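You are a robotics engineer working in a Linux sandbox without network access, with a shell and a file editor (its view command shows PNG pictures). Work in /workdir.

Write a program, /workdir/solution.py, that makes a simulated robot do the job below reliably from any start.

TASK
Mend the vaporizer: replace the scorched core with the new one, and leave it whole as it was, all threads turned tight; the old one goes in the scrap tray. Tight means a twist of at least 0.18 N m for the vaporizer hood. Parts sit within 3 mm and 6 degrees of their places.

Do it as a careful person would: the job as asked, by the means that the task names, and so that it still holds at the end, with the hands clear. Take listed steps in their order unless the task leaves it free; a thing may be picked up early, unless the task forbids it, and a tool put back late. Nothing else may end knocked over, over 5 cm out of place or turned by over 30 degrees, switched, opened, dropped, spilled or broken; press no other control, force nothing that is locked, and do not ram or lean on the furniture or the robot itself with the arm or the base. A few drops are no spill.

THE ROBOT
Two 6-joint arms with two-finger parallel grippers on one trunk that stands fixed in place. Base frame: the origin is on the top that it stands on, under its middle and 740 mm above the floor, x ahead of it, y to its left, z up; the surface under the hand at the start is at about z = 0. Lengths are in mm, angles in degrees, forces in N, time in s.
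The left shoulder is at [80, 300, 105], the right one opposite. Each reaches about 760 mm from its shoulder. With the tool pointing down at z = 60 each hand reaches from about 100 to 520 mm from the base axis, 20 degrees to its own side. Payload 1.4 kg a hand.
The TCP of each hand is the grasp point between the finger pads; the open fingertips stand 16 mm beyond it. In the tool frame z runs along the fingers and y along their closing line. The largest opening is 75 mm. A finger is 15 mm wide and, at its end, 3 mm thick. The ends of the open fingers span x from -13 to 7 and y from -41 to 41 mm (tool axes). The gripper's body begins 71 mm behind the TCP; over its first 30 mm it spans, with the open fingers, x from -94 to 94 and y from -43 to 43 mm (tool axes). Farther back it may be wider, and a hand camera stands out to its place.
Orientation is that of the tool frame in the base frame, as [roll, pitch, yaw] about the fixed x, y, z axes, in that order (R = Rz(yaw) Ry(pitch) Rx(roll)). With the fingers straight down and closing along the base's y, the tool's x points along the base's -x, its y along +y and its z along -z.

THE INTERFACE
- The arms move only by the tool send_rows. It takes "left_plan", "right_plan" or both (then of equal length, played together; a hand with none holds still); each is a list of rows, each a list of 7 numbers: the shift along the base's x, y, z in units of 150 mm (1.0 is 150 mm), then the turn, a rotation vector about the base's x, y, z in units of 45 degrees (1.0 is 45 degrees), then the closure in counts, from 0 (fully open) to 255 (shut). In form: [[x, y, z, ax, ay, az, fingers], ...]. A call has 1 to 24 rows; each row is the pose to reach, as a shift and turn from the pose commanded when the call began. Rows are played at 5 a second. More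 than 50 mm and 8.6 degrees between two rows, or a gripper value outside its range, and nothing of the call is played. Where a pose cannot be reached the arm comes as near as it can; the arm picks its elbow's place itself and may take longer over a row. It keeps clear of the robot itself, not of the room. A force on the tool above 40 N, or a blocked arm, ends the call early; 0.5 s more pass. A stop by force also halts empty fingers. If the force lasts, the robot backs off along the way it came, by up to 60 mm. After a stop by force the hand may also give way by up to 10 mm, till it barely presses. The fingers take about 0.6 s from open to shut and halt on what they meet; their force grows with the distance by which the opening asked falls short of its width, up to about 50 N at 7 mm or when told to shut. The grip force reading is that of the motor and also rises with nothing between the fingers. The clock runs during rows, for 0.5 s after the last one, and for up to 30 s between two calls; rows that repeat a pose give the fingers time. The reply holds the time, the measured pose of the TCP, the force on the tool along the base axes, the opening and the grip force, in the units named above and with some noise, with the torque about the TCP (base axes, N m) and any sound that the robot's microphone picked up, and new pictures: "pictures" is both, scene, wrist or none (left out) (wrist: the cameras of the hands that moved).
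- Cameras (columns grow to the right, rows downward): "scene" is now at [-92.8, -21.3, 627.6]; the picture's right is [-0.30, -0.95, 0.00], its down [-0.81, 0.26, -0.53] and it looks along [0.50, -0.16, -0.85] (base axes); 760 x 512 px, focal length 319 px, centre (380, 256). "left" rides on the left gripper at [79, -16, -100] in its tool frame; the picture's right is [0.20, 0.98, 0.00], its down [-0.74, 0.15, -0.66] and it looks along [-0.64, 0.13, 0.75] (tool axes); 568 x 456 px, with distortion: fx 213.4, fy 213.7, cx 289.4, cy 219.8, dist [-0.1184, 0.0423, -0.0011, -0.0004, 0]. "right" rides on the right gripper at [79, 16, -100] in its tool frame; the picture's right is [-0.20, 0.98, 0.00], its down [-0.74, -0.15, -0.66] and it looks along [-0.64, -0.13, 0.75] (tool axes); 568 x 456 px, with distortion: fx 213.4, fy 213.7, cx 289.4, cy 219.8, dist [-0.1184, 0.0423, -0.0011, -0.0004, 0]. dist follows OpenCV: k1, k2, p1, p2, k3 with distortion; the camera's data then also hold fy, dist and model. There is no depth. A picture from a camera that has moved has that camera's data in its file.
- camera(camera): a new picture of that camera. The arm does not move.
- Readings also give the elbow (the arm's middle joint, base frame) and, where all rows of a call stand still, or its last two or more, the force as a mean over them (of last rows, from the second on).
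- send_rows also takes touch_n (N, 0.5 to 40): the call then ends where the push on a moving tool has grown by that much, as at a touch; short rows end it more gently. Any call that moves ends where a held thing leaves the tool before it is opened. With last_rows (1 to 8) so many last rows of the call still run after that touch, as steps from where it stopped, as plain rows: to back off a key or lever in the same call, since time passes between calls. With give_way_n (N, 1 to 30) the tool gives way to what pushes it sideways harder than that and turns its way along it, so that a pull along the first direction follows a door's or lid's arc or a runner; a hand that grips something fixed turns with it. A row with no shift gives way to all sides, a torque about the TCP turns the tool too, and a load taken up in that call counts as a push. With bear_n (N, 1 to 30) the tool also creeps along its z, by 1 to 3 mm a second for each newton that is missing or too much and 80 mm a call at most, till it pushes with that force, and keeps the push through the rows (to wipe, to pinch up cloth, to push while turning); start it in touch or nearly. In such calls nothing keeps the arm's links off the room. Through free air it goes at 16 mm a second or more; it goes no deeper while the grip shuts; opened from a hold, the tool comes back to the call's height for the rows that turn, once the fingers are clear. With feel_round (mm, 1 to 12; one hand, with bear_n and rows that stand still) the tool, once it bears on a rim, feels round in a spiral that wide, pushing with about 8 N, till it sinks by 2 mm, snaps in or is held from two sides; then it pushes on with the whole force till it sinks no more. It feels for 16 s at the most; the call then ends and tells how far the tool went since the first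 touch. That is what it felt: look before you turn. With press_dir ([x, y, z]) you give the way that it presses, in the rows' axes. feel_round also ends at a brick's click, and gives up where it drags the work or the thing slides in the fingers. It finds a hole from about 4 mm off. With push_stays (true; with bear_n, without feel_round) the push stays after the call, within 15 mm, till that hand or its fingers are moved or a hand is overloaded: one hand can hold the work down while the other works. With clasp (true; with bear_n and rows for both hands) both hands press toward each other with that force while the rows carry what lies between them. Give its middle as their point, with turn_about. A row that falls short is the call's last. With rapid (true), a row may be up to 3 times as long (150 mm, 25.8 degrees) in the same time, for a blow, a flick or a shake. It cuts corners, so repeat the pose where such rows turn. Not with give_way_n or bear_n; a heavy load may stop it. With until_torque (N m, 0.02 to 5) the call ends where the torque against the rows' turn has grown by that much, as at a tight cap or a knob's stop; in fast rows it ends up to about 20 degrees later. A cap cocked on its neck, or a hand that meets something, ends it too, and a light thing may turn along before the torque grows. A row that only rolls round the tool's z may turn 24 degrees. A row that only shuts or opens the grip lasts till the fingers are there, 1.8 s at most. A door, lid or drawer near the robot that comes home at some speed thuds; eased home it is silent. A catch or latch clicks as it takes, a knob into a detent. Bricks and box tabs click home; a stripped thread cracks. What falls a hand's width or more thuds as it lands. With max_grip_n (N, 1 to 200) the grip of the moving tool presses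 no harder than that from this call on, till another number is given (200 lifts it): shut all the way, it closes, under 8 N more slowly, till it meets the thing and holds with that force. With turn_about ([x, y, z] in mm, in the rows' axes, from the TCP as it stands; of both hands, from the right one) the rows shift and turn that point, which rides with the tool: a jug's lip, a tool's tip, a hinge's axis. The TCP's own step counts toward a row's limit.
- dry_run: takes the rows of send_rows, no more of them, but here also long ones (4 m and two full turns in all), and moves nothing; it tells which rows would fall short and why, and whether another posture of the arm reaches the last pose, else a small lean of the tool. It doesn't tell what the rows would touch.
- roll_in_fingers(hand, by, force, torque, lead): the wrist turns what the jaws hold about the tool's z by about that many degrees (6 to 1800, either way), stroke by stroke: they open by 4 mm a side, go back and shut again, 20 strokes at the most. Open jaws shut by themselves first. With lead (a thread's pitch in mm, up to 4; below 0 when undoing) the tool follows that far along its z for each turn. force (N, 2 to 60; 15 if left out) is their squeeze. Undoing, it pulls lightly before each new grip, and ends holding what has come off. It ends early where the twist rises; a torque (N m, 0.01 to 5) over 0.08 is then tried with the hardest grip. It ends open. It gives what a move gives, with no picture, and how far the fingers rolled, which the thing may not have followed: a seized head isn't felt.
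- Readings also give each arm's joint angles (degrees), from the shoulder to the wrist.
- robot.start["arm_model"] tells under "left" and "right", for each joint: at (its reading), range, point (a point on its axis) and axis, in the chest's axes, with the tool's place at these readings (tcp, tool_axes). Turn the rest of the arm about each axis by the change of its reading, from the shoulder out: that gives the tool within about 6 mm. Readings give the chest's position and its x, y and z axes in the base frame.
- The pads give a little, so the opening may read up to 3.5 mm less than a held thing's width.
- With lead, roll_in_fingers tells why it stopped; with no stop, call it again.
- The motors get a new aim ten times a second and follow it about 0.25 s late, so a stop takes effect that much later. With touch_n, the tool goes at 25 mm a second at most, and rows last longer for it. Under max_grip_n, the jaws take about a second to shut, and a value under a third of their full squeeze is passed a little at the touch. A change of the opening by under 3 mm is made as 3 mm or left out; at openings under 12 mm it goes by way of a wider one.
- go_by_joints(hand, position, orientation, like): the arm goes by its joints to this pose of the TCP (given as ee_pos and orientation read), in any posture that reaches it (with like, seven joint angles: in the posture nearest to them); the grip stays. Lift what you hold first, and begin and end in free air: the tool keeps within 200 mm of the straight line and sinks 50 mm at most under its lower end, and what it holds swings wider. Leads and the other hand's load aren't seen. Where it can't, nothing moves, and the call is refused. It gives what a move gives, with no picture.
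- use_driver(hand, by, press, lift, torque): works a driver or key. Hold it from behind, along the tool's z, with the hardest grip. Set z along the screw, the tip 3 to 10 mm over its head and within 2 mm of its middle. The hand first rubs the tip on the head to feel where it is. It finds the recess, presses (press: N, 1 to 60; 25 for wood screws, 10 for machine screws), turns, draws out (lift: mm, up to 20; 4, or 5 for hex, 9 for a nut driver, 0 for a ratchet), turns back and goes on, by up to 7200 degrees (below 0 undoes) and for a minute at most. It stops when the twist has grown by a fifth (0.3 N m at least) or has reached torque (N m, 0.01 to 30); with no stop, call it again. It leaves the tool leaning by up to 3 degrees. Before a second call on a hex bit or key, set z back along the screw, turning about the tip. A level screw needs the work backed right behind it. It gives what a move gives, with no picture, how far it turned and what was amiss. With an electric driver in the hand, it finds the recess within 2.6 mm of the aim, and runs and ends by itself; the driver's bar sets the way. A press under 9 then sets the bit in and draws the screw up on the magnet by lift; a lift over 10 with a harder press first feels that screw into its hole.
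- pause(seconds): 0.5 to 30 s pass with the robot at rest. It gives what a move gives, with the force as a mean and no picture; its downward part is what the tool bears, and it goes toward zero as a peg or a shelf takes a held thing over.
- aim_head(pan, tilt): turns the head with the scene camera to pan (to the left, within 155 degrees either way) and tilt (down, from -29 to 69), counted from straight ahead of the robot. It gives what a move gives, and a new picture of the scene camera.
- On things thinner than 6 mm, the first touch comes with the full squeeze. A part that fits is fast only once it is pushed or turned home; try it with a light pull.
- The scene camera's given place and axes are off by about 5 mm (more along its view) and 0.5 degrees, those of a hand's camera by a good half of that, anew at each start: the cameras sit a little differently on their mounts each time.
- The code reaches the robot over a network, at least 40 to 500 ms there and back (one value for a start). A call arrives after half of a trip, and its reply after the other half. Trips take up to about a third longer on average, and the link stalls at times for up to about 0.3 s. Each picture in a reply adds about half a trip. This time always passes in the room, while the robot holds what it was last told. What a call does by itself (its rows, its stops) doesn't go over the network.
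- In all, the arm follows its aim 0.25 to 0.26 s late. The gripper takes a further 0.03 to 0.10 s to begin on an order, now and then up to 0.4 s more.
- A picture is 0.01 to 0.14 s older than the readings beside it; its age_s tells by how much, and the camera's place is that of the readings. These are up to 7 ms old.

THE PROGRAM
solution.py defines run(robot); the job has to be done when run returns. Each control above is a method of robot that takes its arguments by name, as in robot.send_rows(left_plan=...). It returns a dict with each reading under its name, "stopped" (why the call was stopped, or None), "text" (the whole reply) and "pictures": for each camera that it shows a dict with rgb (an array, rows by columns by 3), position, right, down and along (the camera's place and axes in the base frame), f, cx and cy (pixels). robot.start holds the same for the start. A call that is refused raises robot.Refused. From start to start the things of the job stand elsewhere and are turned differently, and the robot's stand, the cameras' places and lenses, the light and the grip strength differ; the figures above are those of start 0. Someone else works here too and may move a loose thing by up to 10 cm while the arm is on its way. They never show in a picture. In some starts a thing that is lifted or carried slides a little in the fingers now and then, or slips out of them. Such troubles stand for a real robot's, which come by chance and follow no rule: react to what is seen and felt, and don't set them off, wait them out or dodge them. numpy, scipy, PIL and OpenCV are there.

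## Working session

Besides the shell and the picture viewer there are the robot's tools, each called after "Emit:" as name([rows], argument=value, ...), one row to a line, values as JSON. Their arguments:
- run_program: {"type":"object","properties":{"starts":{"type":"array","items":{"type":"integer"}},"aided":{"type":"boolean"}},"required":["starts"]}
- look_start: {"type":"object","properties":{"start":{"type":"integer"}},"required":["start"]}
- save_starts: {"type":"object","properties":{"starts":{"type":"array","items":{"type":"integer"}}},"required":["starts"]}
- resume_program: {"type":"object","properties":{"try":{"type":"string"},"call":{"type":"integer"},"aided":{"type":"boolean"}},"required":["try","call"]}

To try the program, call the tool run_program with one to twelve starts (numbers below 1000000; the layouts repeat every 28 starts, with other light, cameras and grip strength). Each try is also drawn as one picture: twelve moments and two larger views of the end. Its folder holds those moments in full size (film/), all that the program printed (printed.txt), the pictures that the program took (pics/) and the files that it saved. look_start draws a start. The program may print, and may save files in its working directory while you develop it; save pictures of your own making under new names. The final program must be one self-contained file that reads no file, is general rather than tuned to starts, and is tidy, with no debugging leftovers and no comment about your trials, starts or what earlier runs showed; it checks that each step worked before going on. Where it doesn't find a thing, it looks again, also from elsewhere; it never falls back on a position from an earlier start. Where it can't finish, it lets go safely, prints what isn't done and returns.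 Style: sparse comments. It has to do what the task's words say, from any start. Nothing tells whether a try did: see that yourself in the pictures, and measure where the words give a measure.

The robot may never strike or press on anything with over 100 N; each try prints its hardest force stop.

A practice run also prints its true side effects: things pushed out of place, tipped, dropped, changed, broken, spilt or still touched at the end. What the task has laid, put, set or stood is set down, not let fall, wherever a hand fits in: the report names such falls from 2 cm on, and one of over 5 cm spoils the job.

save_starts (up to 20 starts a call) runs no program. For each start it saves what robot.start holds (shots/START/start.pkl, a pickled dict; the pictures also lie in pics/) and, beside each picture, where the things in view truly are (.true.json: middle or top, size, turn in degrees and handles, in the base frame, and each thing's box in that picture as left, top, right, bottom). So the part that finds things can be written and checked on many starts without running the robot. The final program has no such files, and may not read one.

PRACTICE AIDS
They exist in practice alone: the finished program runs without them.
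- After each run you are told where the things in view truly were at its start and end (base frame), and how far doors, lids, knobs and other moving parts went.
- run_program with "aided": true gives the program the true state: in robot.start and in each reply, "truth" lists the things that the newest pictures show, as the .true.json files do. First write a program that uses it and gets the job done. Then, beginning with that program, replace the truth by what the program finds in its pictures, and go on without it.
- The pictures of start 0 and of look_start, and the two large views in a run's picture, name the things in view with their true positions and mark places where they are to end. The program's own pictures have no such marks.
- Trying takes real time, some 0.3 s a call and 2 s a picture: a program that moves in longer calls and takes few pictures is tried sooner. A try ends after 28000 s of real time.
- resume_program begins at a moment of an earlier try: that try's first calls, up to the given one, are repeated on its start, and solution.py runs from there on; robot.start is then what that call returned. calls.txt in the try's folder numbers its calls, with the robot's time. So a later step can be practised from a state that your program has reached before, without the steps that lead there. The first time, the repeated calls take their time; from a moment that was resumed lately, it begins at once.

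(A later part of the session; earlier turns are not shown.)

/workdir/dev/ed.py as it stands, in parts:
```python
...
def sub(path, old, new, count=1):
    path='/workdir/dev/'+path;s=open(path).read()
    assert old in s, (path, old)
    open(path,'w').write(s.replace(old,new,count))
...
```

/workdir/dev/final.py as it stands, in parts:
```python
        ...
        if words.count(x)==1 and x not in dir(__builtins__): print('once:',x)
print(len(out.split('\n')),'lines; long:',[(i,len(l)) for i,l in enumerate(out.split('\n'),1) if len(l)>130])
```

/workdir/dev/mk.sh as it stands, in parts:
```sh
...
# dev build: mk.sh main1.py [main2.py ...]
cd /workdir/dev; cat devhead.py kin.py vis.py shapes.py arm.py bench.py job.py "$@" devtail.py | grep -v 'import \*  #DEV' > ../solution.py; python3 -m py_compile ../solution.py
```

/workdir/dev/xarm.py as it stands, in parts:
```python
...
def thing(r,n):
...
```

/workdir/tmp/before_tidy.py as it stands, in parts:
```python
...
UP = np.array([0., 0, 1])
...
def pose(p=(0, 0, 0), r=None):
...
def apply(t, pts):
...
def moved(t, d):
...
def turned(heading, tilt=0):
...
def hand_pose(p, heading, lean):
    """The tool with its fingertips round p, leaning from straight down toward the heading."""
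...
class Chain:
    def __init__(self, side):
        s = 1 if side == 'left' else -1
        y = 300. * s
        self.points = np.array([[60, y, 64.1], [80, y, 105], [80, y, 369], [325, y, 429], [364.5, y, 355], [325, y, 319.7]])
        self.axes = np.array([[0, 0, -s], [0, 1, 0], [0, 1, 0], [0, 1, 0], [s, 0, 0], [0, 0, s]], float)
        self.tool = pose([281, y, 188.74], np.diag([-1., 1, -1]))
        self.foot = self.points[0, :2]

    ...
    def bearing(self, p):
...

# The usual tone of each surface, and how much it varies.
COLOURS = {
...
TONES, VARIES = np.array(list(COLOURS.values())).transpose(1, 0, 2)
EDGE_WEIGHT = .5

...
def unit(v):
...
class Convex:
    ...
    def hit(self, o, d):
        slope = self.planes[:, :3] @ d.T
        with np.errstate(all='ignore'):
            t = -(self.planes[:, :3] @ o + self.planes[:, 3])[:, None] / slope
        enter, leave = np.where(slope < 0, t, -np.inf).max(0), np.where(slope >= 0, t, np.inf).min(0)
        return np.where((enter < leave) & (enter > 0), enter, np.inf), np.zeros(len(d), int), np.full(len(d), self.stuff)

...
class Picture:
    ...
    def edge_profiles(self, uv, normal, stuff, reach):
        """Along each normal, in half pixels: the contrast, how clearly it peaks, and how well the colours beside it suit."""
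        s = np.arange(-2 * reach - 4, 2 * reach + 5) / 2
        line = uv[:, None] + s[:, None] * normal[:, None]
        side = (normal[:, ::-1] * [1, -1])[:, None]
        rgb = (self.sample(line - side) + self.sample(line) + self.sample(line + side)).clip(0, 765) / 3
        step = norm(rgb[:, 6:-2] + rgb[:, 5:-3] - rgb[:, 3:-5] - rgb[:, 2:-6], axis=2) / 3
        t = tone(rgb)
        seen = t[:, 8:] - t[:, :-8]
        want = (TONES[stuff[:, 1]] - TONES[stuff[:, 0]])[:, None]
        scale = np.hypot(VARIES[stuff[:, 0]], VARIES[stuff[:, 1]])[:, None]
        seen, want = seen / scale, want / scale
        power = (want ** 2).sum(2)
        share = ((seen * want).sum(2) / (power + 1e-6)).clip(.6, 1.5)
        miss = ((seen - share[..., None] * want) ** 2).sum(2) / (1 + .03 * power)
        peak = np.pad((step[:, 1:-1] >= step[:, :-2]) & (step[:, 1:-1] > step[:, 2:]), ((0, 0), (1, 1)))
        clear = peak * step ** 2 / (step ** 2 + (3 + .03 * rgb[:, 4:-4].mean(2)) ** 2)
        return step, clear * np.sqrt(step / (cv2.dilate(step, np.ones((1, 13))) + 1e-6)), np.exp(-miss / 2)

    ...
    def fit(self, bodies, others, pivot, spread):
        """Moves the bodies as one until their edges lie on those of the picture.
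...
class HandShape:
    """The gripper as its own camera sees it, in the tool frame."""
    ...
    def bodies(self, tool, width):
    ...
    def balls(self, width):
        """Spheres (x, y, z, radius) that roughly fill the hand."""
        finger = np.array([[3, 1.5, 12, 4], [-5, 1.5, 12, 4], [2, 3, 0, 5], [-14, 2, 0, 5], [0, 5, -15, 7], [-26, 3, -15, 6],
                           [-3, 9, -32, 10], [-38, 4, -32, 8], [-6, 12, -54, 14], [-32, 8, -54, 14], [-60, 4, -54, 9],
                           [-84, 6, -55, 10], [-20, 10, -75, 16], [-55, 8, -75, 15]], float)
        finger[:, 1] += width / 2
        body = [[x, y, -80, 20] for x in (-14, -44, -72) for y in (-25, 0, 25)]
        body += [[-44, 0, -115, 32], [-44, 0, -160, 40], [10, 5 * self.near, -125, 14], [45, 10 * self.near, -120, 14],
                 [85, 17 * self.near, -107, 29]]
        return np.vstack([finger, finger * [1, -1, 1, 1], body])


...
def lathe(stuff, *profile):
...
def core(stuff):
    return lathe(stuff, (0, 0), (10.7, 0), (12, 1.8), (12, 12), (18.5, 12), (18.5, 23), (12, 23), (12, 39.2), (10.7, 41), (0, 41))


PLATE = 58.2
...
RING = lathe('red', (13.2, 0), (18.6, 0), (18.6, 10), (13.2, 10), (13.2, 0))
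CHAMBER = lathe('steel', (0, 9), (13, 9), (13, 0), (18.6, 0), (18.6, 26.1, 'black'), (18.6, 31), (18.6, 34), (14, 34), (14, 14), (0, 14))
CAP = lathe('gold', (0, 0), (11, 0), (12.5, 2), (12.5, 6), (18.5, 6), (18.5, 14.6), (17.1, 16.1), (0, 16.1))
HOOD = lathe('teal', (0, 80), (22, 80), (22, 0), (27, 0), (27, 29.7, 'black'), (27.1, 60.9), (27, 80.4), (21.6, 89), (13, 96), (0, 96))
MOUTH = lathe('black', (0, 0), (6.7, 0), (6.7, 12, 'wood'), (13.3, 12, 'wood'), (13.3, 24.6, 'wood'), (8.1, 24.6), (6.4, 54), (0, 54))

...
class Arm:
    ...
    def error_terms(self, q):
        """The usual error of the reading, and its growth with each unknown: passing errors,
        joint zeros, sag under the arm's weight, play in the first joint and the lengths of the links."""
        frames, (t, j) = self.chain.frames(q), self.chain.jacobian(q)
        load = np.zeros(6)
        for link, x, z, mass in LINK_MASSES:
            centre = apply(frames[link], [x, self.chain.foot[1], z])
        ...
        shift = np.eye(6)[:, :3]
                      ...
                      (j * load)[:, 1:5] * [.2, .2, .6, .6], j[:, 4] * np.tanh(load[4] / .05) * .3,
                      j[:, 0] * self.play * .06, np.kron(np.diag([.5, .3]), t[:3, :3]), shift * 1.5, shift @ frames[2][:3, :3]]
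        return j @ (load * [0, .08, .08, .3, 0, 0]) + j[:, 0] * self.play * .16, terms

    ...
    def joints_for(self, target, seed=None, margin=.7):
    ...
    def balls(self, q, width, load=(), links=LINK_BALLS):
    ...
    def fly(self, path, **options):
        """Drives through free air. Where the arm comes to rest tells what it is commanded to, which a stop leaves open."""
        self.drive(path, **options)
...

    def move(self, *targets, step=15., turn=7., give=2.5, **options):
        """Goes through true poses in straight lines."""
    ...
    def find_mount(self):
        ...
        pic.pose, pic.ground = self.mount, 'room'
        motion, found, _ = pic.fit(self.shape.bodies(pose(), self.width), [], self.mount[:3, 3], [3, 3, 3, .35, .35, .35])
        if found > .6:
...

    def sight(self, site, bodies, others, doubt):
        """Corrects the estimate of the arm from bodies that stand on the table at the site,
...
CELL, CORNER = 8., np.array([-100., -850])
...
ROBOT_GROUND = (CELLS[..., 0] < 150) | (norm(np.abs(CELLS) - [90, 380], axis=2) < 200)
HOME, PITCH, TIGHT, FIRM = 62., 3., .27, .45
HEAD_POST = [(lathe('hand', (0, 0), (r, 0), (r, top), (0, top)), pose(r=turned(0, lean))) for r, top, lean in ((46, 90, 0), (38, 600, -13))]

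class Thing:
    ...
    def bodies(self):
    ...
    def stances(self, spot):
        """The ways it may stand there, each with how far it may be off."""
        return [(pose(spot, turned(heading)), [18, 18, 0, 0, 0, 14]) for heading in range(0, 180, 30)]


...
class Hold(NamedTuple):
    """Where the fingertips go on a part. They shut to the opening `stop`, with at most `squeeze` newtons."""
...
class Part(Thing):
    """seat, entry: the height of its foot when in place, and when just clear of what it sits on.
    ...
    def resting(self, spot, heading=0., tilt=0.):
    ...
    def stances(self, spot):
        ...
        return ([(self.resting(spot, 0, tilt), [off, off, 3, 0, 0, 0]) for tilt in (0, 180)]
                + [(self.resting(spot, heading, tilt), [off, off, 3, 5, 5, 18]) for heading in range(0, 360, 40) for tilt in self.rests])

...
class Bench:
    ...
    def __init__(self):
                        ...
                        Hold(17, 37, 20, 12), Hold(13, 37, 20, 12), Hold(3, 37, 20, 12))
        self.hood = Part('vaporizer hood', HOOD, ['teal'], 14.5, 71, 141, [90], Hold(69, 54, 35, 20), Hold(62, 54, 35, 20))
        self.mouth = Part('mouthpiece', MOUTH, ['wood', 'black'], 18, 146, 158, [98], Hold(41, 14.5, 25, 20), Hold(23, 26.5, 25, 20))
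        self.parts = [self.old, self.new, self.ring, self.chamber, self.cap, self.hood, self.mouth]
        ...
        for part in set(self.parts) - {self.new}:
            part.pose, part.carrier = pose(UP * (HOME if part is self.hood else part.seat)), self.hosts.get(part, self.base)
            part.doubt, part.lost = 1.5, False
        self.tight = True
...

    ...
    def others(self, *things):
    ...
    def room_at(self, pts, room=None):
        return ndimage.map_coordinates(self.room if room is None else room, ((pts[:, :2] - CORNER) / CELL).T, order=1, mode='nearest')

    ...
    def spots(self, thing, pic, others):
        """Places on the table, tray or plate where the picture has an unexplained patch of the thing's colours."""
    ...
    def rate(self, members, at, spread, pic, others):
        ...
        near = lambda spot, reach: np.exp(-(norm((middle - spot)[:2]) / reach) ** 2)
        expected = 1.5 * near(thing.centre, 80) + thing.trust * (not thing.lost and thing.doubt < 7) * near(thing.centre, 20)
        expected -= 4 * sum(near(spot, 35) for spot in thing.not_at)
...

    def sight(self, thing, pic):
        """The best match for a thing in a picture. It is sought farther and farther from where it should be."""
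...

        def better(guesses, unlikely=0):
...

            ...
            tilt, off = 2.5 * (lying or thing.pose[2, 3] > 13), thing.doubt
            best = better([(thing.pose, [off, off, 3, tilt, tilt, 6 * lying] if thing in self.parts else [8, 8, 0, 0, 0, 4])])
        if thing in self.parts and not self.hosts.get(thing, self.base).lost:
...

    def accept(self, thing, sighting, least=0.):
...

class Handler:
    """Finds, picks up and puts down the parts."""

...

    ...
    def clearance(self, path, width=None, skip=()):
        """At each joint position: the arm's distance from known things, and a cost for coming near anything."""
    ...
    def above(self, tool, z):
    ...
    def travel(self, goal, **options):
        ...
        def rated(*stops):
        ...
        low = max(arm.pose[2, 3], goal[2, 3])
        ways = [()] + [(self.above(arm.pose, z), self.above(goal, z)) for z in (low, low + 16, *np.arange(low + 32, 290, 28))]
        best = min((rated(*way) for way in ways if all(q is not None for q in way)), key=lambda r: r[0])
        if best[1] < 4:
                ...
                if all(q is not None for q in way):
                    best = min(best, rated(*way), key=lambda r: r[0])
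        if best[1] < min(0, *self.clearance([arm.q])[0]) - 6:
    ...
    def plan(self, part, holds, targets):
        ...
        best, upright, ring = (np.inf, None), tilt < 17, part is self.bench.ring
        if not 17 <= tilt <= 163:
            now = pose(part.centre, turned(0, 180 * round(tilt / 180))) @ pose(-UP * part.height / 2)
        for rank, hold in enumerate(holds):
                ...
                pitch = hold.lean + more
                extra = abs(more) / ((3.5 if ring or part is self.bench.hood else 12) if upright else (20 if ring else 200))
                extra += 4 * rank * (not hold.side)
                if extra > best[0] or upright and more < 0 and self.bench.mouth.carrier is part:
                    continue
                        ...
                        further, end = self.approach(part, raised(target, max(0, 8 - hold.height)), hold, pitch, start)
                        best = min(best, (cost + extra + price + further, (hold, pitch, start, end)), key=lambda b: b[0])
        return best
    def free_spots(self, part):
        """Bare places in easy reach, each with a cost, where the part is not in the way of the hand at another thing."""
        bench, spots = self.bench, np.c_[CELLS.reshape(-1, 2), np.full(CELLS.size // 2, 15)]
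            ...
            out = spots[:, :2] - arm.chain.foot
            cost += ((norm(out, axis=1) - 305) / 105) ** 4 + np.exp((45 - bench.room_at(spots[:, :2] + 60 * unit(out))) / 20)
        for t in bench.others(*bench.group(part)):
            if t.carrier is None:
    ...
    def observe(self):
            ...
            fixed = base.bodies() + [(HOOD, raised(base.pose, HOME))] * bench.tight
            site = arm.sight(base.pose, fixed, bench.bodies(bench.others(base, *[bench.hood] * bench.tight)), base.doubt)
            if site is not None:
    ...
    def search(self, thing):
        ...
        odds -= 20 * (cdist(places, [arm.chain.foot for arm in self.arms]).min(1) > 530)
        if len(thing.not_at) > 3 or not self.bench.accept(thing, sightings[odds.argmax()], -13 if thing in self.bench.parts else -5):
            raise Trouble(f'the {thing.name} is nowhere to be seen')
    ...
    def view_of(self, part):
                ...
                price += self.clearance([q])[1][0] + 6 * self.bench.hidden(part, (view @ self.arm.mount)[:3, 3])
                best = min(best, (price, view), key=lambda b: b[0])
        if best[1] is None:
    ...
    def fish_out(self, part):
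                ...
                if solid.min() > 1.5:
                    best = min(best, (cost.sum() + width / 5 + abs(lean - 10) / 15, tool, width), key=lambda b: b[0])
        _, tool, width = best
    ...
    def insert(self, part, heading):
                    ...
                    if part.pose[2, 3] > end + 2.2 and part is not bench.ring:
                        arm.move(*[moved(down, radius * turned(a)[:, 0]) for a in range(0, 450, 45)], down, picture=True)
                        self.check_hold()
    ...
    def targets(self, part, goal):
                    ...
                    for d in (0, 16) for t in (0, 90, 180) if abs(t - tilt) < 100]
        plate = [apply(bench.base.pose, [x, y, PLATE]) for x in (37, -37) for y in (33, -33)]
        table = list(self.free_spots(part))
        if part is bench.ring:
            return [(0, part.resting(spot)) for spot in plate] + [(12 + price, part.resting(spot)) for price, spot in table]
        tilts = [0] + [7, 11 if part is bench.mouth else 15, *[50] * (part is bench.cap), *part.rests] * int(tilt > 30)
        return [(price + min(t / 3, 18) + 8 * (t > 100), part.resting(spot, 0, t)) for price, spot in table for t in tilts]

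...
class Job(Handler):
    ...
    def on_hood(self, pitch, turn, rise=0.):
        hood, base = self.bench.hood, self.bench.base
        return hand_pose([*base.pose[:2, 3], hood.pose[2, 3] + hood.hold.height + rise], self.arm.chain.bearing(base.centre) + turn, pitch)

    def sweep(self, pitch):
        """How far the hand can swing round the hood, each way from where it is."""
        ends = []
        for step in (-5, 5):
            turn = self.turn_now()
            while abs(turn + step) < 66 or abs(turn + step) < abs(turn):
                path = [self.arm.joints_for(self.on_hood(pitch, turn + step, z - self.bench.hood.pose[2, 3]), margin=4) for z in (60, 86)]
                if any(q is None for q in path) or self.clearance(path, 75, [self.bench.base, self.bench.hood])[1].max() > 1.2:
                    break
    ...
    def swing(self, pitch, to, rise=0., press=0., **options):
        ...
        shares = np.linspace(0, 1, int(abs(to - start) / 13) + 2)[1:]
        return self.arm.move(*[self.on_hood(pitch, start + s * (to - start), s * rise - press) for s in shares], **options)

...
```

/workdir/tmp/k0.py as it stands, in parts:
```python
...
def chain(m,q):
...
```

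```bash
cd /workdir/dev; cat > /workdir/tmp/e42.py <<'E'
from ed import *
def brk(f, line_start, at, indent):
    """break the line that contains line_start just before `at`"""
    p='/workdir/dev/'+f;L=open(p).read().split('\n')
    I=[i for i,l in enumerate(L) if line_start in l and at in l];assert len(I)==1,(f,line_start,I)
    l=L[I[0]];k=l.index(at);L[I[0]]=l[:k].rstrip()+'\n'+' '*indent+l[k:];open(p,'w').write('\n'.join(L))
s=open('/workdir/dev/vis.py').read()
a,b=s.index('# The usual tone'),s.index('EDGE_WEIGHT =')
s=s[:a]+'''# The usual tone of each surface, how much it varies along an edge, and how far off it may be.
COLOURS = {
    'table': ((5., -.15, -.13), (.35, .09, .09), (.9, .1, .09)),
    'wood': ((4.3, .35, -.45), (.5, .1, .18), (1, .22, .45)),
    'plate': ((5., .01, -.07), (.6, .09, .09), (.9, .09, .1)),
    'teal': ((4.15, -1.35, -.08), (.6, .25, .09), (1.3, .75, .25)),
    'black': ((3.9, -.06, -.04), (.5, .1, .1), (.8, .3, .3)),
    'ceramic': ((5.33, -.01, -.06), (.35, .09, .09), (.7, .08, .1)),
    'steel': ((4.75, -.03, -.07), (.7, .1, .09), (1.1, .2, .15)),
    'red': ((4.54, .73, -.92), (.4, .09, .2), (1, .17, .6)),
    'gold': ((4.47, .19, -1.1), (.6, .09, .3), (1, .17, .75)),
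    'scorch': ((4.16, .33, -.55), (.6, .09, .16), (1.1, .16, .35)),
    'tray': ((4.4, 1.05, -.22), (.4, .2, .12), (1, .45, .35)),
    'hand': ((4.2, -.05, -.03), (.4, .09, .09), (1, .25, .3)),
    'blind': ((4.2, -.05, -.03), (.6, .09, .09), (9, 9, 9)),
    'room': ((5.1, -.06, -.06), (.3, .3, .3), (9, 9, 9)),
}
STUFF = {name: i for i, name in enumerate(COLOURS)}
TONES, VARIES, BOUNDS = np.array(list(COLOURS.values())).transpose(1, 0, 2)
'''+s[b:]
open('/workdir/dev/vis.py','w').write(s)
brk('kin.py','self.points = np.array','[325, y, 429]',32)
sub('vis.py','''        return np.where((enter < leave) & (enter > 0), enter, np.inf), np.zeros(len(d), int), np.full(len(d), self.stuff)''',
'''        depth = np.where((enter < leave) & (enter > 0), enter, np.inf)
        return depth, np.zeros(len(d), int), np.full(len(d), self.stuff)''')
sub('vis.py','the contrast, how clearly it peaks, and how well the colours beside it suit.','the contrast, how clearly it peaks, and how well the colours suit.')
sub('shapes.py','''        finger = np.array([[3, 1.5, 12, 4], [-5, 1.5, 12, 4], [2, 3, 0, 5], [-14, 2, 0, 5], [0, 5, -15, 7], [-26, 3, -15, 6],
                           [-3, 9, -32, 10], [-38, 4, -32, 8], [-6, 12, -54, 14], [-32, 8, -54, 14], [-60, 4, -54, 9],
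                           [-84, 6, -55, 10], [-20, 10, -75, 16], [-55, 8, -75, 15]], float)''',
'''        finger = np.array([[3, 1.5, 12, 4], [-5, 1.5, 12, 4], [2, 3, 0, 5], [-14, 2, 0, 5], [0, 5, -15, 7],
                           [-26, 3, -15, 6], [-3, 9, -32, 10], [-38, 4, -32, 8], [-6, 12, -54, 14], [-32, 8, -54, 14],
                           [-60, 4, -54, 9], [-84, 6, -55, 10], [-20, 10, -75, 16], [-55, 8, -75, 15]], float)''')
brk('shapes.py','return lathe(stuff, (0, 0)','(12, 23)',17)
brk('shapes.py','CHAMBER = lathe','(18.6, 34)',16)
brk('shapes.py','HOOD = lathe','(27, 80.4)',13)
brk('shapes.py','MOUTH = lathe','(8.1, 24.6)',14)
brk('arm.py','j[:, 0] * self.play * .06','shift * 1.5',22)
sub('arm.py','"""Drives through free air. Where the arm comes to rest tells what it is commanded to, which a stop leaves open."""','"""Drives through free air. Where the arm comes to rest tells its command, which a stop leaves uncertain."""')
sub('arm.py','''        motion, found, _ = pic.fit(self.shape.bodies(pose(), self.width), [], self.mount[:3, 3], [3, 3, 3, .35, .35, .35])''',
'''        fingers = self.shape.bodies(pose(), self.width)
        motion, found, _ = pic.fit(fingers, [], self.mount[:3, 3], [3, 3, 3, .35, .35, .35])''')
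brk('bench.py','HEAD_POST = [','for r, top, lean',13)
brk('bench.py','+ [(self.resting(spot, heading, tilt)','for heading in',19)
brk('bench.py',"self.mouth = Part(",'Hold(41',26)
brk('bench.py',"self.hood = Part(",'Hold(69',25)
sub('bench.py','''            part.pose, part.carrier = pose(UP * (HOME if part is self.hood else part.seat)), self.hosts.get(part, self.base)
            part.doubt, part.lost = 1.5, False''','''            part.pose = pose(UP * (HOME if part is self.hood else part.seat))
            part.carrier, part.doubt, part.lost = self.hosts.get(part, self.base), 1.5, False''')
sub('bench.py','''        return ndimage.map_coordinates(self.room if room is None else room, ((pts[:, :2] - CORNER) / CELL).T, order=1, mode='nearest')''',
'''        cells = (pts[:, :2] - CORNER) / CELL
        return ndimage.map_coordinates(self.room if room is None else room, cells.T, order=1, mode='nearest')''')
sub('bench.py','''        expected = 1.5 * near(thing.centre, 80) + thing.trust * (not thing.lost and thing.doubt < 7) * near(thing.centre, 20)''',
'''        trust = thing.trust * (not thing.lost and thing.doubt < 7)
        expected = 1.5 * near(thing.centre, 80) + trust * near(thing.centre, 20)''')
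sub('bench.py','''            best = better([(thing.pose, [off, off, 3, tilt, tilt, 6 * lying] if thing in self.parts else [8, 8, 0, 0, 0, 4])])''',
'''            spread = [off, off, 3, tilt, tilt, 6 * lying] if thing in self.parts else [8, 8, 0, 0, 0, 4]
            best = better([(thing.pose, spread)])''')
sub('job.py','''        ways = [()] + [(self.above(arm.pose, z), self.above(goal, z)) for z in (low, low + 16, *np.arange(low + 32, 290, 28))]''',
'''        levels = low, low + 16, *np.arange(low + 32, 290, 28)
        ways = [()] + [(self.above(arm.pose, z), self.above(goal, z)) for z in levels]''')
sub('job.py','''                extra = abs(more) / ((3.5 if ring or part is self.bench.hood else 12) if upright else (20 if ring else 200))
                extra += 4 * rank * (not hold.side)
''','''                extra = abs(more) / ease + 4 * rank * (not hold.side)
''')
sub('job.py','''        if not 17 <= tilt <= 163:
''','''        ease = (3.5 if ring or part is self.bench.hood else 12) if upright else (20 if ring else 200)
        if not 17 <= tilt <= 163:
''')
sub('job.py','''                        best = min(best, (cost + extra + price + further, (hold, pitch, start, end)), key=lambda b: b[0])''',
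'''                        best = cheapest(best, (cost + extra + price + further, (hold, pitch, start, end)))''')
sub('job.py','''best = min((rated(*way) for way in ways if all(q is not None for q in way)), key=lambda r: r[0])''','''best = cheapest(*(rated(*way) for way in ways if all(q is not None for q in way)))''')
sub('job.py','''best = min(best, rated(*way), key=lambda r: r[0])''','''best = cheapest(best, rated(*way))''')
sub('job.py','''best = min(best, (price, view), key=lambda b: b[0])''','''best = cheapest(best, (price, view))''')
sub('job.py','''best = min(best, (cost.sum() + width / 5 + abs(lean - 10) / 15, tool, width), key=lambda b: b[0])''','''best = cheapest(best, (cost.sum() + width / 5 + abs(lean - 10) / 15, tool, width))''')
sub('job.py','''class Handler:
''','''def cheapest(*options):
    return min(options, key=lambda option: option[0])


class Handler:
''')
sub('job.py','"""Bare places in easy reach, each with a cost, where the part is not in the way of the hand at another thing."""','"""Bare places in easy reach, each with a cost, where the part does not block the way to another thing."""')
sub('job.py','''            cost += ((norm(out, axis=1) - 305) / 105) ** 4 + np.exp((45 - bench.room_at(spots[:, :2] + 60 * unit(out))) / 20)''',
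'''            cost += ((norm(out, axis=1) - 305) / 105) ** 4
            cost += np.exp((45 - bench.room_at(spots[:, :2] + 60 * unit(out))) / 20)''')
sub('job.py','''            site = arm.sight(base.pose, fixed, bench.bodies(bench.others(base, *[bench.hood] * bench.tight)), base.doubt)''',
'''            rest = bench.bodies(bench.others(base, *[bench.hood] * bench.tight))
            site = arm.sight(base.pose, fixed, rest, base.doubt)''')
sub('job.py','''        if len(thing.not_at) > 3 or not self.bench.accept(thing, sightings[odds.argmax()], -13 if thing in self.bench.parts else -5):''',
'''        least = -13 if thing in self.bench.parts else -5
        if len(thing.not_at) > 3 or not self.bench.accept(thing, sightings[odds.argmax()], least):''')
sub('job.py','''                        arm.move(*[moved(down, radius * turned(a)[:, 0]) for a in range(0, 450, 45)], down, picture=True)''',
'''                        circle = [moved(down, radius * turned(a)[:, 0]) for a in range(0, 450, 45)]
                        arm.move(*circle, down, picture=True)''')
sub('job.py','''        plate = [apply(bench.base.pose, [x, y, PLATE]) for x in (37, -37) for y in (33, -33)]
        table = list(self.free_spots(part))
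        if part is bench.ring:
            return [(0, part.resting(spot)) for spot in plate] + [(12 + price, part.resting(spot)) for price, spot in table]
''','''        table = list(self.free_spots(part))
        if part is bench.ring:
            plate = [(0, part.resting(apply(bench.base.pose, [x, y, PLATE]))) for x in (37, -37) for y in (33, -33)]
            return plate + [(12 + price, part.resting(spot)) for price, spot in table]
''')
brk('job.py','return [(price + min(t / 3, 18)','for price, spot in table',16)
sub('job.py','''        return hand_pose([*base.pose[:2, 3], hood.pose[2, 3] + hood.hold.height + rise], self.arm.chain.bearing(base.centre) + turn, pitch)''',
'''        height = hood.pose[2, 3] + hood.hold.height + rise
        return hand_pose([*base.pose[:2, 3], height], self.arm.chain.bearing(base.centre) + turn, pitch)''')
sub('job.py','''        ends = []
        for step in (-5, 5):''','''        hood, ends = self.bench.hood, []
        for step in (-5, 5):''')
sub('job.py','''                path = [self.arm.joints_for(self.on_hood(pitch, turn + step, z - self.bench.hood.pose[2, 3]), margin=4) for z in (60, 86)]
                if any(q is None for q in path) or self.clearance(path, 75, [self.bench.base, self.bench.hood])[1].max() > 1.2:''',
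'''                tools = [self.on_hood(pitch, turn + step, z - hood.pose[2, 3]) for z in (60, 86)]
                path = [self.arm.joints_for(tool, margin=4) for tool in tools]
                if any(q is None for q in path) or self.clearance(path, 75, [self.bench.base, hood])[1].max() > 1.2:''')
sub('job.py','''        return self.arm.move(*[self.on_hood(pitch, start + s * (to - start), s * rise - press) for s in shares], **options)''',
'''        arc = [self.on_hood(pitch, start + s * (to - start), s * rise - press) for s in shares]
        return self.arm.move(*arc, **options)''')
sub('bench.py','''HOME, PITCH, TIGHT, FIRM = 62., 3., .27, .45
''','''# The hood: its height when screwed home, its thread's pitch, and the twists that mean tight and tight enough.
HOME, PITCH, TIGHT, FIRM = 62., 3., .27, .45
''')
E
/workdir/py /workdir/tmp/e42.py; sed -i 's/len(l)>130/len(l)>120/' final.py; python3 final.py
cat > /workdir/tmp/cmp.py <<'E'
import importlib.util,numpy as np
def L(p):
    s=importlib.util.spec_from_file_location('m',p);m=importlib.util.module_from_spec(s);s.loader.exec_module(m);return m
a,b=L('/workdir/tmp/before_tidy.py'),L('/workdir/solution.py')
for n in('TONES','VARIES','BOUNDS'): print(n,np.array_equal(getattr(a,n),getattr(b,n)))
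print(np.array_equal(a.HandShape('left').balls(30),b.HandShape('left').balls(30)))
E
python3 /workdir/tmp/cmp.py; python3 -m pyflakes ../solution.py 2>&1 | head; sed -n 1,30p ../solution.py
```

```text
once: run
1849 lines; long: []
TONES True
VARIES True
BOUNDS True
True
python3.13: No module named pyflakes
"""Replaces the scorched core of the vaporizer.

The parts are found by fitting their outlines to the pictures. The hood is unscrewed and the stack taken apart, the old
core goes into the scrap tray, and the stack is built up on the new one. Each part is looked at after it was moved.
"""
from contextlib import suppress
from functools import cached_property
from itertools import product
from typing import NamedTuple

import cv2
import numpy as np
from numpy.linalg import inv, norm
from scipy import ndimage
from scipy.spatial import ConvexHull
from scipy.spatial.distance import cdist
from scipy.spatial.transform import Rotation as Rot


# Poses and kinematics

Q_REF = np.array([0., 0, 90, 90, 90, 0])
Q_LO = np.array([-148., -88, 2, -88, 2, -118])
Q_HI = np.array([173., 118, 175, 88, 178, 118])
UP = np.array([0., 0, 1])


def rot(v):
    """Matrix of a rotation vector in degrees."""
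    v = np.radians(np.asarray(v, float))
```

```bash
cd /workdir/dev; /workdir/py -c "
from ed import *
sub('bench.py','and the twists that mean tight and tight enough.','the twist that counts as tight and the one to stop at.')"; python3 final.py; mkdir -p old/v41; cp kin.py vis.py shapes.py arm.py bench.py job.py ../solution.py old/v41/
```

```text
once: run
1849 lines; long: []
```

Emit:
run_program(starts=[300,301,302,303,304,305,306,307,308,309,310,311])

```text
start 300: the program ran to its end; ended at 653 s after 227 calls; force stops 0; side effects: none; picture: runs/041_start300/film.png
truly, at the start (base frame, mm): desk vaporizer middle [337.0, -125.0, 38.0], turned -143.0 degrees; new core middle [433.0, -318.0, 20.0], turned 87.0 degrees; mouthpiece middle [337.0, -125.0, 173.0], turned -143.0 degrees; vaporizer hood middle [337.0, -125.0, 110.0], turned -143.0 degrees; leaflet middle [591.0, 107.0, 133.0], turned -91.0 degrees; scrap tray middle [184.0, -427.0, 11.0], turned -153.0 degrees; tissue box middle [670.0, -430.0, 63.0], turned -71.0 degrees
truly, at the end (base frame, mm): desk vaporizer middle [337.0, -125.0, 38.0], turned -143.0 degrees; mouthpiece middle [337.0, -125.0, 173.0], turned -142.0 degrees; vaporizer hood middle [337.0, -125.0, 110.0], turned -119.0 degrees; scorched core middle [184.0, -430.0, 24.0], turned 119.0 degrees; scrap tray inside top [184.0, -427.0, 4.0], turned -153.0 degrees; scrap tray middle [184.0, -427.0, 11.0], turned -153.0 degrees; leaflet middle [591.0, 107.0, 133.0], turned -91.0 degrees

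start 301: the program ran to its end; ended at 642 s after 230 calls; force stops 0; side effects: none; picture: runs/041_start301/film.png
truly, at the start (base frame, mm): desk vaporizer middle [247.0, 272.0, 38.0], turned -133.0 degrees; new core middle [177.0, 131.0, 20.0], turned -143.0 degrees; screen cap middle [248.0, 272.0, 133.0], turned -133.0 degrees; mouthpiece middle [432.0, 242.0, 11.0], turned -113.0 degrees; vaporizer hood middle [247.0, 272.0, 110.0], turned -132.0 degrees; scrap tray inside top [339.0, -127.0, 4.0], turned -56.0 degrees; scrap tray middle [339.0, -127.0, 11.0], turned -56.0 degrees; vape box middle [620.0, -240.0, 11.0], turned -56.0 degrees; leaflet middle [515.0, 480.0, 133.0], turned -106.0 degrees; tissue box middle [620.0, -30.0, 63.0], turned -71.0 degrees; flower tin middle [620.0, -590.0, 23.0], turned -125.0 degrees
truly, at the end (base frame, mm): desk vaporizer middle [246.0, 272.0, 38.0], turned -133.0 degrees; mouthpiece middle [247.0, 272.0, 173.0], turned 102.0 degrees; vaporizer hood middle [246.0, 272.0, 110.0], turned -104.0 degrees; scorched core middle [348.0, -124.0, 24.0], turned -176.0 degrees; scrap tray inside top [339.0, -127.0, 4.0], turned -56.0 degrees; leaflet middle [560.0, 475.0, 133.0], turned -95.0 degrees; aroma pod middle [335.0, -785.0, 24.0], turned -90.0 degrees; scrap tray middle [339.0, -127.0, 11.0], turned -56.0 degrees

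start 302: the program ran to its end; ended at 658 s after 234 calls; force stops 0; side effects: none; picture: runs/041_start302/film.png
truly, at the start (base frame, mm): desk vaporizer middle [305.0, -193.0, 38.0], turned -89.0 degrees; new core middle [397.0, -63.0, 20.0], turned -74.0 degrees; mouthpiece middle [305.0, -193.0, 173.0], turned -89.0 degrees; vaporizer hood middle [305.0, -193.0, 110.0], turned -89.0 degrees; scrap tray inside top [373.0, -370.0, 4.0], turned -33.0 degrees; scrap tray middle [373.0, -370.0, 11.0], turned -33.0 degrees; tissue box middle [670.0, -430.0, 63.0], turned -71.0 degrees; leaflet middle [572.0, 19.0, 133.0], turned -94.0 degrees
truly, at the end (base frame, mm): desk vaporizer middle [305.0, -193.0, 38.0], turned -90.0 degrees; mouthpiece middle [305.0, -192.0, 173.0], turned -87.0 degrees; vaporizer hood middle [305.0, -193.0, 110.0], turned -58.0 degrees; scorched core middle [376.0, -368.0, 24.0], turned -123.0 degrees; scrap tray inside top [373.0, -370.0, 4.0], turned -33.0 degrees; scrap tray middle [373.0, -370.0, 11.0], turned -33.0 degrees; leaflet middle [572.0, 19.0, 133.0], turned -94.0 degrees

start 303: the program ran to its end; ended at 590 s after 214 calls; force stops 0; side effects: none; picture: runs/041_start303/film.png
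truly, at the start (base frame, mm): desk vaporizer middle [207.0, -99.0, 38.0], turned -121.0 degrees; new core middle [340.0, -45.0, 20.0], turned 98.0 degrees; mouthpiece middle [207.0, -99.0, 173.0], turned -121.0 degrees; vaporizer hood middle [207.0, -99.0, 110.0], turned -121.0 degrees; scrap tray inside top [470.0, -389.0, 4.0], turned -103.0 degrees; scrap tray middle [470.0, -389.0, 11.0], turned -103.0 degrees; leaflet middle [606.0, 123.0, 133.0], turned -102.0 degrees; tissue box middle [670.0, -330.0, 63.0], turned -71.0 degrees; vape box middle [670.0, -540.0, 11.0], turned -56.0 degrees
truly, at the end (base frame, mm): desk vaporizer middle [207.0, -99.0, 38.0], turned -121.0 degrees; mouthpiece middle [207.0, -99.0, 173.0], turned -121.0 degrees; vaporizer hood middle [207.0, -99.0, 110.0], turned -97.0 degrees; scorched core middle [470.0, -389.0, 24.0], turned 166.0 degrees; scrap tray inside top [470.0, -389.0, 4.0], turned -103.0 degrees; leaflet middle [606.0, 123.0, 133.0], turned -102.0 degrees; scrap tray middle [470.0, -389.0, 11.0], turned -103.0 degrees

start 304: the program ran to its end; ended at 465 s after 148 calls; force stops 0; side effects: none; picture: runs/041_start304/film.png
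truly, at the start (base frame, mm): desk vaporizer middle [271.0, -125.0, 38.0], turned -76.0 degrees; new core middle [258.0, -423.0, 20.0], turned 40.0 degrees; mouthpiece middle [271.0, -125.0, 173.0], turned -76.0 degrees; vaporizer hood middle [271.0, -125.0, 110.0], turned -76.0 degrees; scrap tray inside top [465.0, -516.0, 4.0], turned -121.0 degrees; scrap tray middle [465.0, -516.0, 11.0], turned -121.0 degrees; leaflet middle [516.0, 16.0, 133.0], turned -103.0 degrees; tissue box middle [670.0, -430.0, 63.0], turned -71.0 degrees
truly, at the end (base frame, mm): desk vaporizer middle [271.0, -125.0, 38.0], turned -76.0 degrees; new core middle [258.0, -423.0, 20.0], turned 40.0 degrees; seal ring middle [286.0, -102.0, 104.0], turned -53.0 degrees; herb chamber middle [433.0, -286.0, 17.0], turned -114.0 degrees; screen cap middle [432.0, -286.0, 36.0], turned -112.0 degrees; mouthpiece middle [329.0, -278.0, 27.0], turned -112.0 degrees; vaporizer hood middle [287.0, 39.0, 48.0], turned -31.0 degrees; scorched core middle [279.0, -114.0, 93.0], turned -59.0 degrees; scrap tray inside top [465.0, -516.0, 4.0], turned -121.0 degrees; leaflet middle [516.0, 16.0, 133.0], turned -103.0 degrees; scrap tray middle [465.0, -516.0, 11.0], turned -121.0 degrees
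Stopped: the seal ring is nowhere to be seen. Not done: seal ring taken off, scorched core put in the scrap tray, new core fitted, seal ring fitted, herb chamber fitted, screen cap fitted, vaporizer hood fitted, mouthpiece fitted

start 305: the program ran to its end; ended at 627 s after 221 calls; force stops 0; side effects: none; picture: runs/041_start305/film.png
truly, at the start (base frame, mm): desk vaporizer middle [266.0, -137.0, 38.0], turned -121.0 degrees; new core middle [302.0, -268.0, 20.0], turned 178.0 degrees; mouthpiece middle [266.0, -137.0, 173.0], turned -121.0 degrees; vaporizer hood middle [266.0, -137.0, 110.0], turned -121.0 degrees; scrap tray inside top [365.0, -420.0, 4.0], turned -59.0 degrees; leaflet middle [542.0, 219.0, 133.0], turned -83.0 degrees; scrap tray middle [365.0, -420.0, 11.0], turned -59.0 degrees; tissue box middle [670.0, -330.0, 63.0], turned -71.0 degrees; vape box middle [670.0, -540.0, 11.0], turned -56.0 degrees
truly, at the end (base frame, mm): desk vaporizer middle [264.0, -138.0, 38.0], turned -122.0 degrees; mouthpiece middle [264.0, -138.0, 173.0], turned -122.0 degrees; vaporizer hood middle [264.0, -138.0, 110.0], turned -94.0 degrees; scorched core middle [364.0, -422.0, 24.0], turned 179.0 degrees; scrap tray inside top [365.0, -420.0, 4.0], turned -59.0 degrees; leaflet middle [542.0, 219.0, 133.0], turned -83.0 degrees; scrap tray middle [365.0, -420.0, 11.0], turned -59.0 degrees

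start 306: the program ran to its end; ended at 672 s after 251 calls; force stops 0; side effects: none; picture: runs/041_start306/film.png
truly, at the start (base frame, mm): desk vaporizer middle [231.0, -139.0, 38.0], turned -53.0 degrees; new core middle [314.0, -283.0, 20.0], turned 141.0 degrees; mouthpiece middle [231.0, -139.0, 173.0], turned -53.0 degrees; vaporizer hood middle [231.0, -139.0, 110.0], turned -53.0 degrees; scrap tray inside top [232.0, -421.0, 4.0], turned -40.0 degrees; scrap tray middle [232.0, -421.0, 11.0], turned -40.0 degrees; tissue box middle [620.0, -480.0, 63.0], turned -71.0 degrees; leaflet middle [539.0, -26.0, 133.0], turned -94.0 degrees
truly, at the end (base frame, mm): desk vaporizer middle [231.0, -139.0, 38.0], turned -53.0 degrees; mouthpiece middle [231.0, -139.0, 173.0], turned -54.0 degrees; vaporizer hood middle [231.0, -139.0, 110.0], turned -13.0 degrees; scorched core middle [233.0, -420.0, 24.0], turned -133.0 degrees; scrap tray inside top [232.0, -421.0, 4.0], turned -40.0 degrees; scrap tray middle [232.0, -421.0, 11.0], turned -40.0 degrees; leaflet middle [539.0, -26.0, 133.0], turned -94.0 degrees; tissue box middle [620.0, -480.0, 63.0], turned -71.0 degrees

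start 307: the program ran to its end; ended at 979 s after 350 calls; force stops 0; side effects: none; picture: runs/041_start307/film.png
truly, at the start (base frame, mm): desk vaporizer middle [316.0, 325.0, 38.0], turned -75.0 degrees; new core middle [349.0, 149.0, 20.0], turned 169.0 degrees; mouthpiece middle [316.0, 324.0, 173.0], turned -77.0 degrees; vaporizer hood middle [316.0, 325.0, 110.0], turned -75.0 degrees; scrap tray inside top [385.0, -134.0, 4.0], turned -66.0 degrees; scrap tray middle [385.0, -134.0, 11.0], turned -66.0 degrees; leaflet middle [553.0, 492.0, 133.0], turned -89.0 degrees; vape box middle [670.0, -240.0, 11.0], turned -56.0 degrees; tissue box middle [670.0, -30.0, 63.0], turned -71.0 degrees; flower tin middle [670.0, -590.0, 23.0], turned -125.0 degrees
truly, at the end (base frame, mm): desk vaporizer middle [317.0, 324.0, 38.0], turned -75.0 degrees; mouthpiece middle [317.0, 325.0, 173.0], turned -73.0 degrees; vaporizer hood middle [317.0, 324.0, 110.0], turned -47.0 degrees; scorched core middle [386.0, -139.0, 24.0], turned -134.0 degrees; scrap tray inside top [385.0, -134.0, 4.0], turned -66.0 degrees; leaflet middle [553.0, 492.0, 133.0], turned -89.0 degrees; scrap tray middle [385.0, -134.0, 11.0], turned -66.0 degrees; aroma pod middle [385.0, -785.0, 24.0], turned -90.0 degrees

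start 308: the program ran to its end; ended at 596 s after 215 calls; force stops 0; side effects: none; picture: runs/041_start308/film.png
truly, at the start (base frame, mm): desk vaporizer middle [279.0, -105.0, 38.0], turned -161.0 degrees; new core middle [371.0, -286.0, 20.0], turned 101.0 degrees; mouthpiece middle [279.0, -105.0, 173.0], turned -161.0 degrees; vaporizer hood middle [279.0, -105.0, 110.0], turned -161.0 degrees; scrap tray inside top [445.0, -443.0, 4.0], turned -128.0 degrees; scrap tray middle [445.0, -443.0, 11.0], turned -128.0 degrees; tissue box middle [620.0, -380.0, 63.0], turned -71.0 degrees; leaflet middle [541.0, 87.0, 133.0], turned -86.0 degrees; vape box middle [620.0, -590.0, 11.0], turned -56.0 degrees
truly, at the end (base frame, mm): desk vaporizer middle [279.0, -105.0, 38.0], turned -161.0 degrees; mouthpiece middle [278.0, -105.0, 173.0], turned -160.0 degrees; vaporizer hood middle [279.0, -105.0, 110.0], turned -133.0 degrees; scorched core middle [445.0, -444.0, 24.0], turned 135.0 degrees; scrap tray inside top [445.0, -443.0, 4.0], turned -128.0 degrees; leaflet middle [541.0, 87.0, 133.0], turned -86.0 degrees; scrap tray middle [445.0, -443.0, 11.0], turned -128.0 degrees; tissue box middle [620.0, -380.0, 63.0], turned -71.0 degrees

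start 309: the program ran to its end; ended at 577 s after 202 calls; force stops 0; side effects: none; picture: runs/041_start309/film.png
truly, at the start (base frame, mm): desk vaporizer middle [286.0, -140.0, 38.0], turned -153.0 degrees; new core middle [401.0, -274.0, 20.0], turned -57.0 degrees; mouthpiece middle [286.0, -140.0, 173.0], turned -153.0 degrees; vaporizer hood middle [286.0, -140.0, 110.0], turned -153.0 degrees; scrap tray inside top [417.0, -390.0, 4.0], turned 7.0 degrees; scrap tray middle [417.0, -390.0, 11.0], turned 7.0 degrees; leaflet middle [562.0, 132.0, 133.0], turned -70.0 degrees; tissue box middle [670.0, -430.0, 63.0], turned -71.0 degrees
truly, at the end (base frame, mm): desk vaporizer middle [285.0, -140.0, 38.0], turned -153.0 degrees; mouthpiece middle [286.0, -140.0, 173.0], turned -154.0 degrees; vaporizer hood middle [285.0, -140.0, 110.0], turned -125.0 degrees; scorched core middle [417.0, -390.0, 24.0], turned 157.0 degrees; scrap tray inside top [417.0, -390.0, 4.0], turned 7.0 degrees; leaflet middle [562.0, 132.0, 133.0], turned -70.0 degrees; scrap tray middle [417.0, -390.0, 11.0], turned 7.0 degrees

start 310: the program ran to its end; ended at 888 s after 323 calls; force stops 0; side effects: none; picture: runs/041_start310/film.png
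truly, at the start (base frame, mm): desk vaporizer middle [403.0, 181.0, 38.0], turned -105.0 degrees; new core middle [259.0, 128.0, 20.0], turned -161.0 degrees; mouthpiece middle [403.0, 181.0, 173.0], turned -105.0 degrees; vaporizer hood middle [403.0, 181.0, 110.0], turned -105.0 degrees; scrap tray inside top [348.0, -134.0, 4.0], turned -134.0 degrees; scrap tray middle [348.0, -134.0, 11.0], turned -134.0 degrees; leaflet middle [614.0, 415.0, 133.0], turned -86.0 degrees; vape box middle [670.0, -340.0, 11.0], turned -56.0 degrees; tissue box middle [670.0, -130.0, 63.0], turned -71.0 degrees
truly, at the end (base frame, mm): desk vaporizer middle [403.0, 181.0, 38.0], turned -105.0 degrees; mouthpiece middle [403.0, 182.0, 173.0], turned -102.0 degrees; vaporizer hood middle [403.0, 181.0, 110.0], turned -77.0 degrees; scorched core middle [353.0, -134.0, 24.0], turned -143.0 degrees; scrap tray inside top [348.0, -134.0, 4.0], turned -134.0 degrees; leaflet middle [614.0, 415.0, 133.0], turned -86.0 degrees; scrap tray middle [348.0, -134.0, 11.0], turned -134.0 degrees

start 311: the program ran to its end; ended at 654 s after 219 calls; force stops 0; side effects: none; picture: runs/041_start311/film.png
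truly, at the start (base frame, mm): desk vaporizer middle [290.0, -146.0, 38.0], turned -114.0 degrees; new core middle [224.0, -322.0, 20.0], turned 88.0 degrees; mouthpiece middle [290.0, -146.0, 173.0], turned -114.0 degrees; vaporizer hood middle [290.0, -146.0, 110.0], turned -114.0 degrees; scrap tray inside top [344.0, -415.0, 4.0], turned -166.0 degrees; scrap tray middle [344.0, -415.0, 11.0], turned -166.0 degrees; leaflet middle [529.0, 103.0, 133.0], turned -85.0 degrees; tissue box middle [670.0, -430.0, 63.0], turned -71.0 degrees
truly, at the end (base frame, mm): desk vaporizer middle [290.0, -145.0, 38.0], turned -114.0 degrees; mouthpiece middle [289.0, -146.0, 173.0], turned -113.0 degrees; vaporizer hood middle [290.0, -145.0, 110.0], turned -87.0 degrees; scorched core middle [345.0, -416.0, 24.0], turned -170.0 degrees; scrap tray inside top [344.0, -415.0, 4.0], turned -166.0 degrees; leaflet middle [529.0, 103.0, 133.0], turned -85.0 degrees; scrap tray middle [344.0, -415.0, 11.0], turned -166.0 degrees
```

```bash
cd /workdir; ls runs/041_start304 runs/041_start304/pics | head -120 | tr '\n' ' '; echo; sed -n 112,150p runs/041_start304/calls.txt | cut -c1-260
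```

```text
runs/041_start304: calls.txt film film.png pics printed.txt solution.py  runs/041_start304/pics: 000_left.json 000_left.png 000_right.json 000_right.png 000_scene.json 000_scene.png 001_right.json 001_right.png 003_right.json 003_right.png 004_right.json 004_right.png 006_scene.json 006_scene.png 007_right.json 007_right.png 010_right.json 010_right.png 014_right.json 014_right.png 015_right.json 015_right.png 023_right.json 023_right.png 024_right.json 024_right.png 028_right.json 028_right.png 034_right.json 034_right.png 040_right.json 040_right.png 046_right.json 046_right.png 052_right.json 052_right.png 058_right.json 058_right.png 063_right.json 063_right.png 069_right.json 069_right.png 073_right.json 073_right.png 076_right.json 076_right.png 080_right.json 080_right.png 083_right.json 083_right.png 087_right.json 087_right.png 088_right.json 088_right.png 090_right.json 090_right.png 095_right.json 095_right.png 098_right.json 098_right.png 102_right.json 102_right.png 103_right.json 103_right.png 109_right.json 109_right.png 111_right.json 111_right.png 120_right.json 120_right.png 121_right.json 121_right.png 124_right.json 124_right.png 134_right.json 134_right.png 135_scene.json 135_scene.png 136_right.json 136_right.png 137_scene.json 137_scene.png 138_right.json 138_right.png 139_right.json 139_right.png 140_scene.json 140_scene.png 141_right.json 141_right.png 142_scene.json 142_scene.png 143_right.json 143_right.png 144_scene.json 144_scene.png 145_right.json 145_right.png 146_scene.json 146_scene.png 147_right.json 147_right.png 148_scene.json 148_scene.png 149_right.json 149_right.png 150_scene.json 150_scene.png 151_right.json 151_right.png 152_scene.json 
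112 343.6 s aim_head
113 346.7 s send_rows
114 349.3 s aim_head
115 352.7 s send_rows
116 354.1 s aim_head
117 358.5 s send_rows
118 362.4 s aim_head
119 367.0 s send_rows
120 369.4 s aim_head
121 375.0 s send_rows
122 380.6 s aim_head
123 384.0 s send_rows
124 387.9 s aim_head
125 391.0 s send_rows
126 394.3 s aim_head
127 397.8 s send_rows
128 399.1 s aim_head
129 403.5 s send_rows
130 407.3 s aim_head
131 411.7 s send_rows
132 414.1 s aim_head
133 421.0 s send_rows
134 423.0 s send_rows
135 425.7 s aim_head
136 430.8 s send_rows
137 433.4 s aim_head
138 436.8 s send_rows
139 439.3 s aim_head
140 442.9 s send_rows
141 444.3 s aim_head
142 448.7 s send_rows
143 452.5 s aim_head
144 457.1 s send_rows
145 459.5 s aim_head
146 461.4 s send_rows
147 463.0 s send_rows
148 464.4 s send_rows
```

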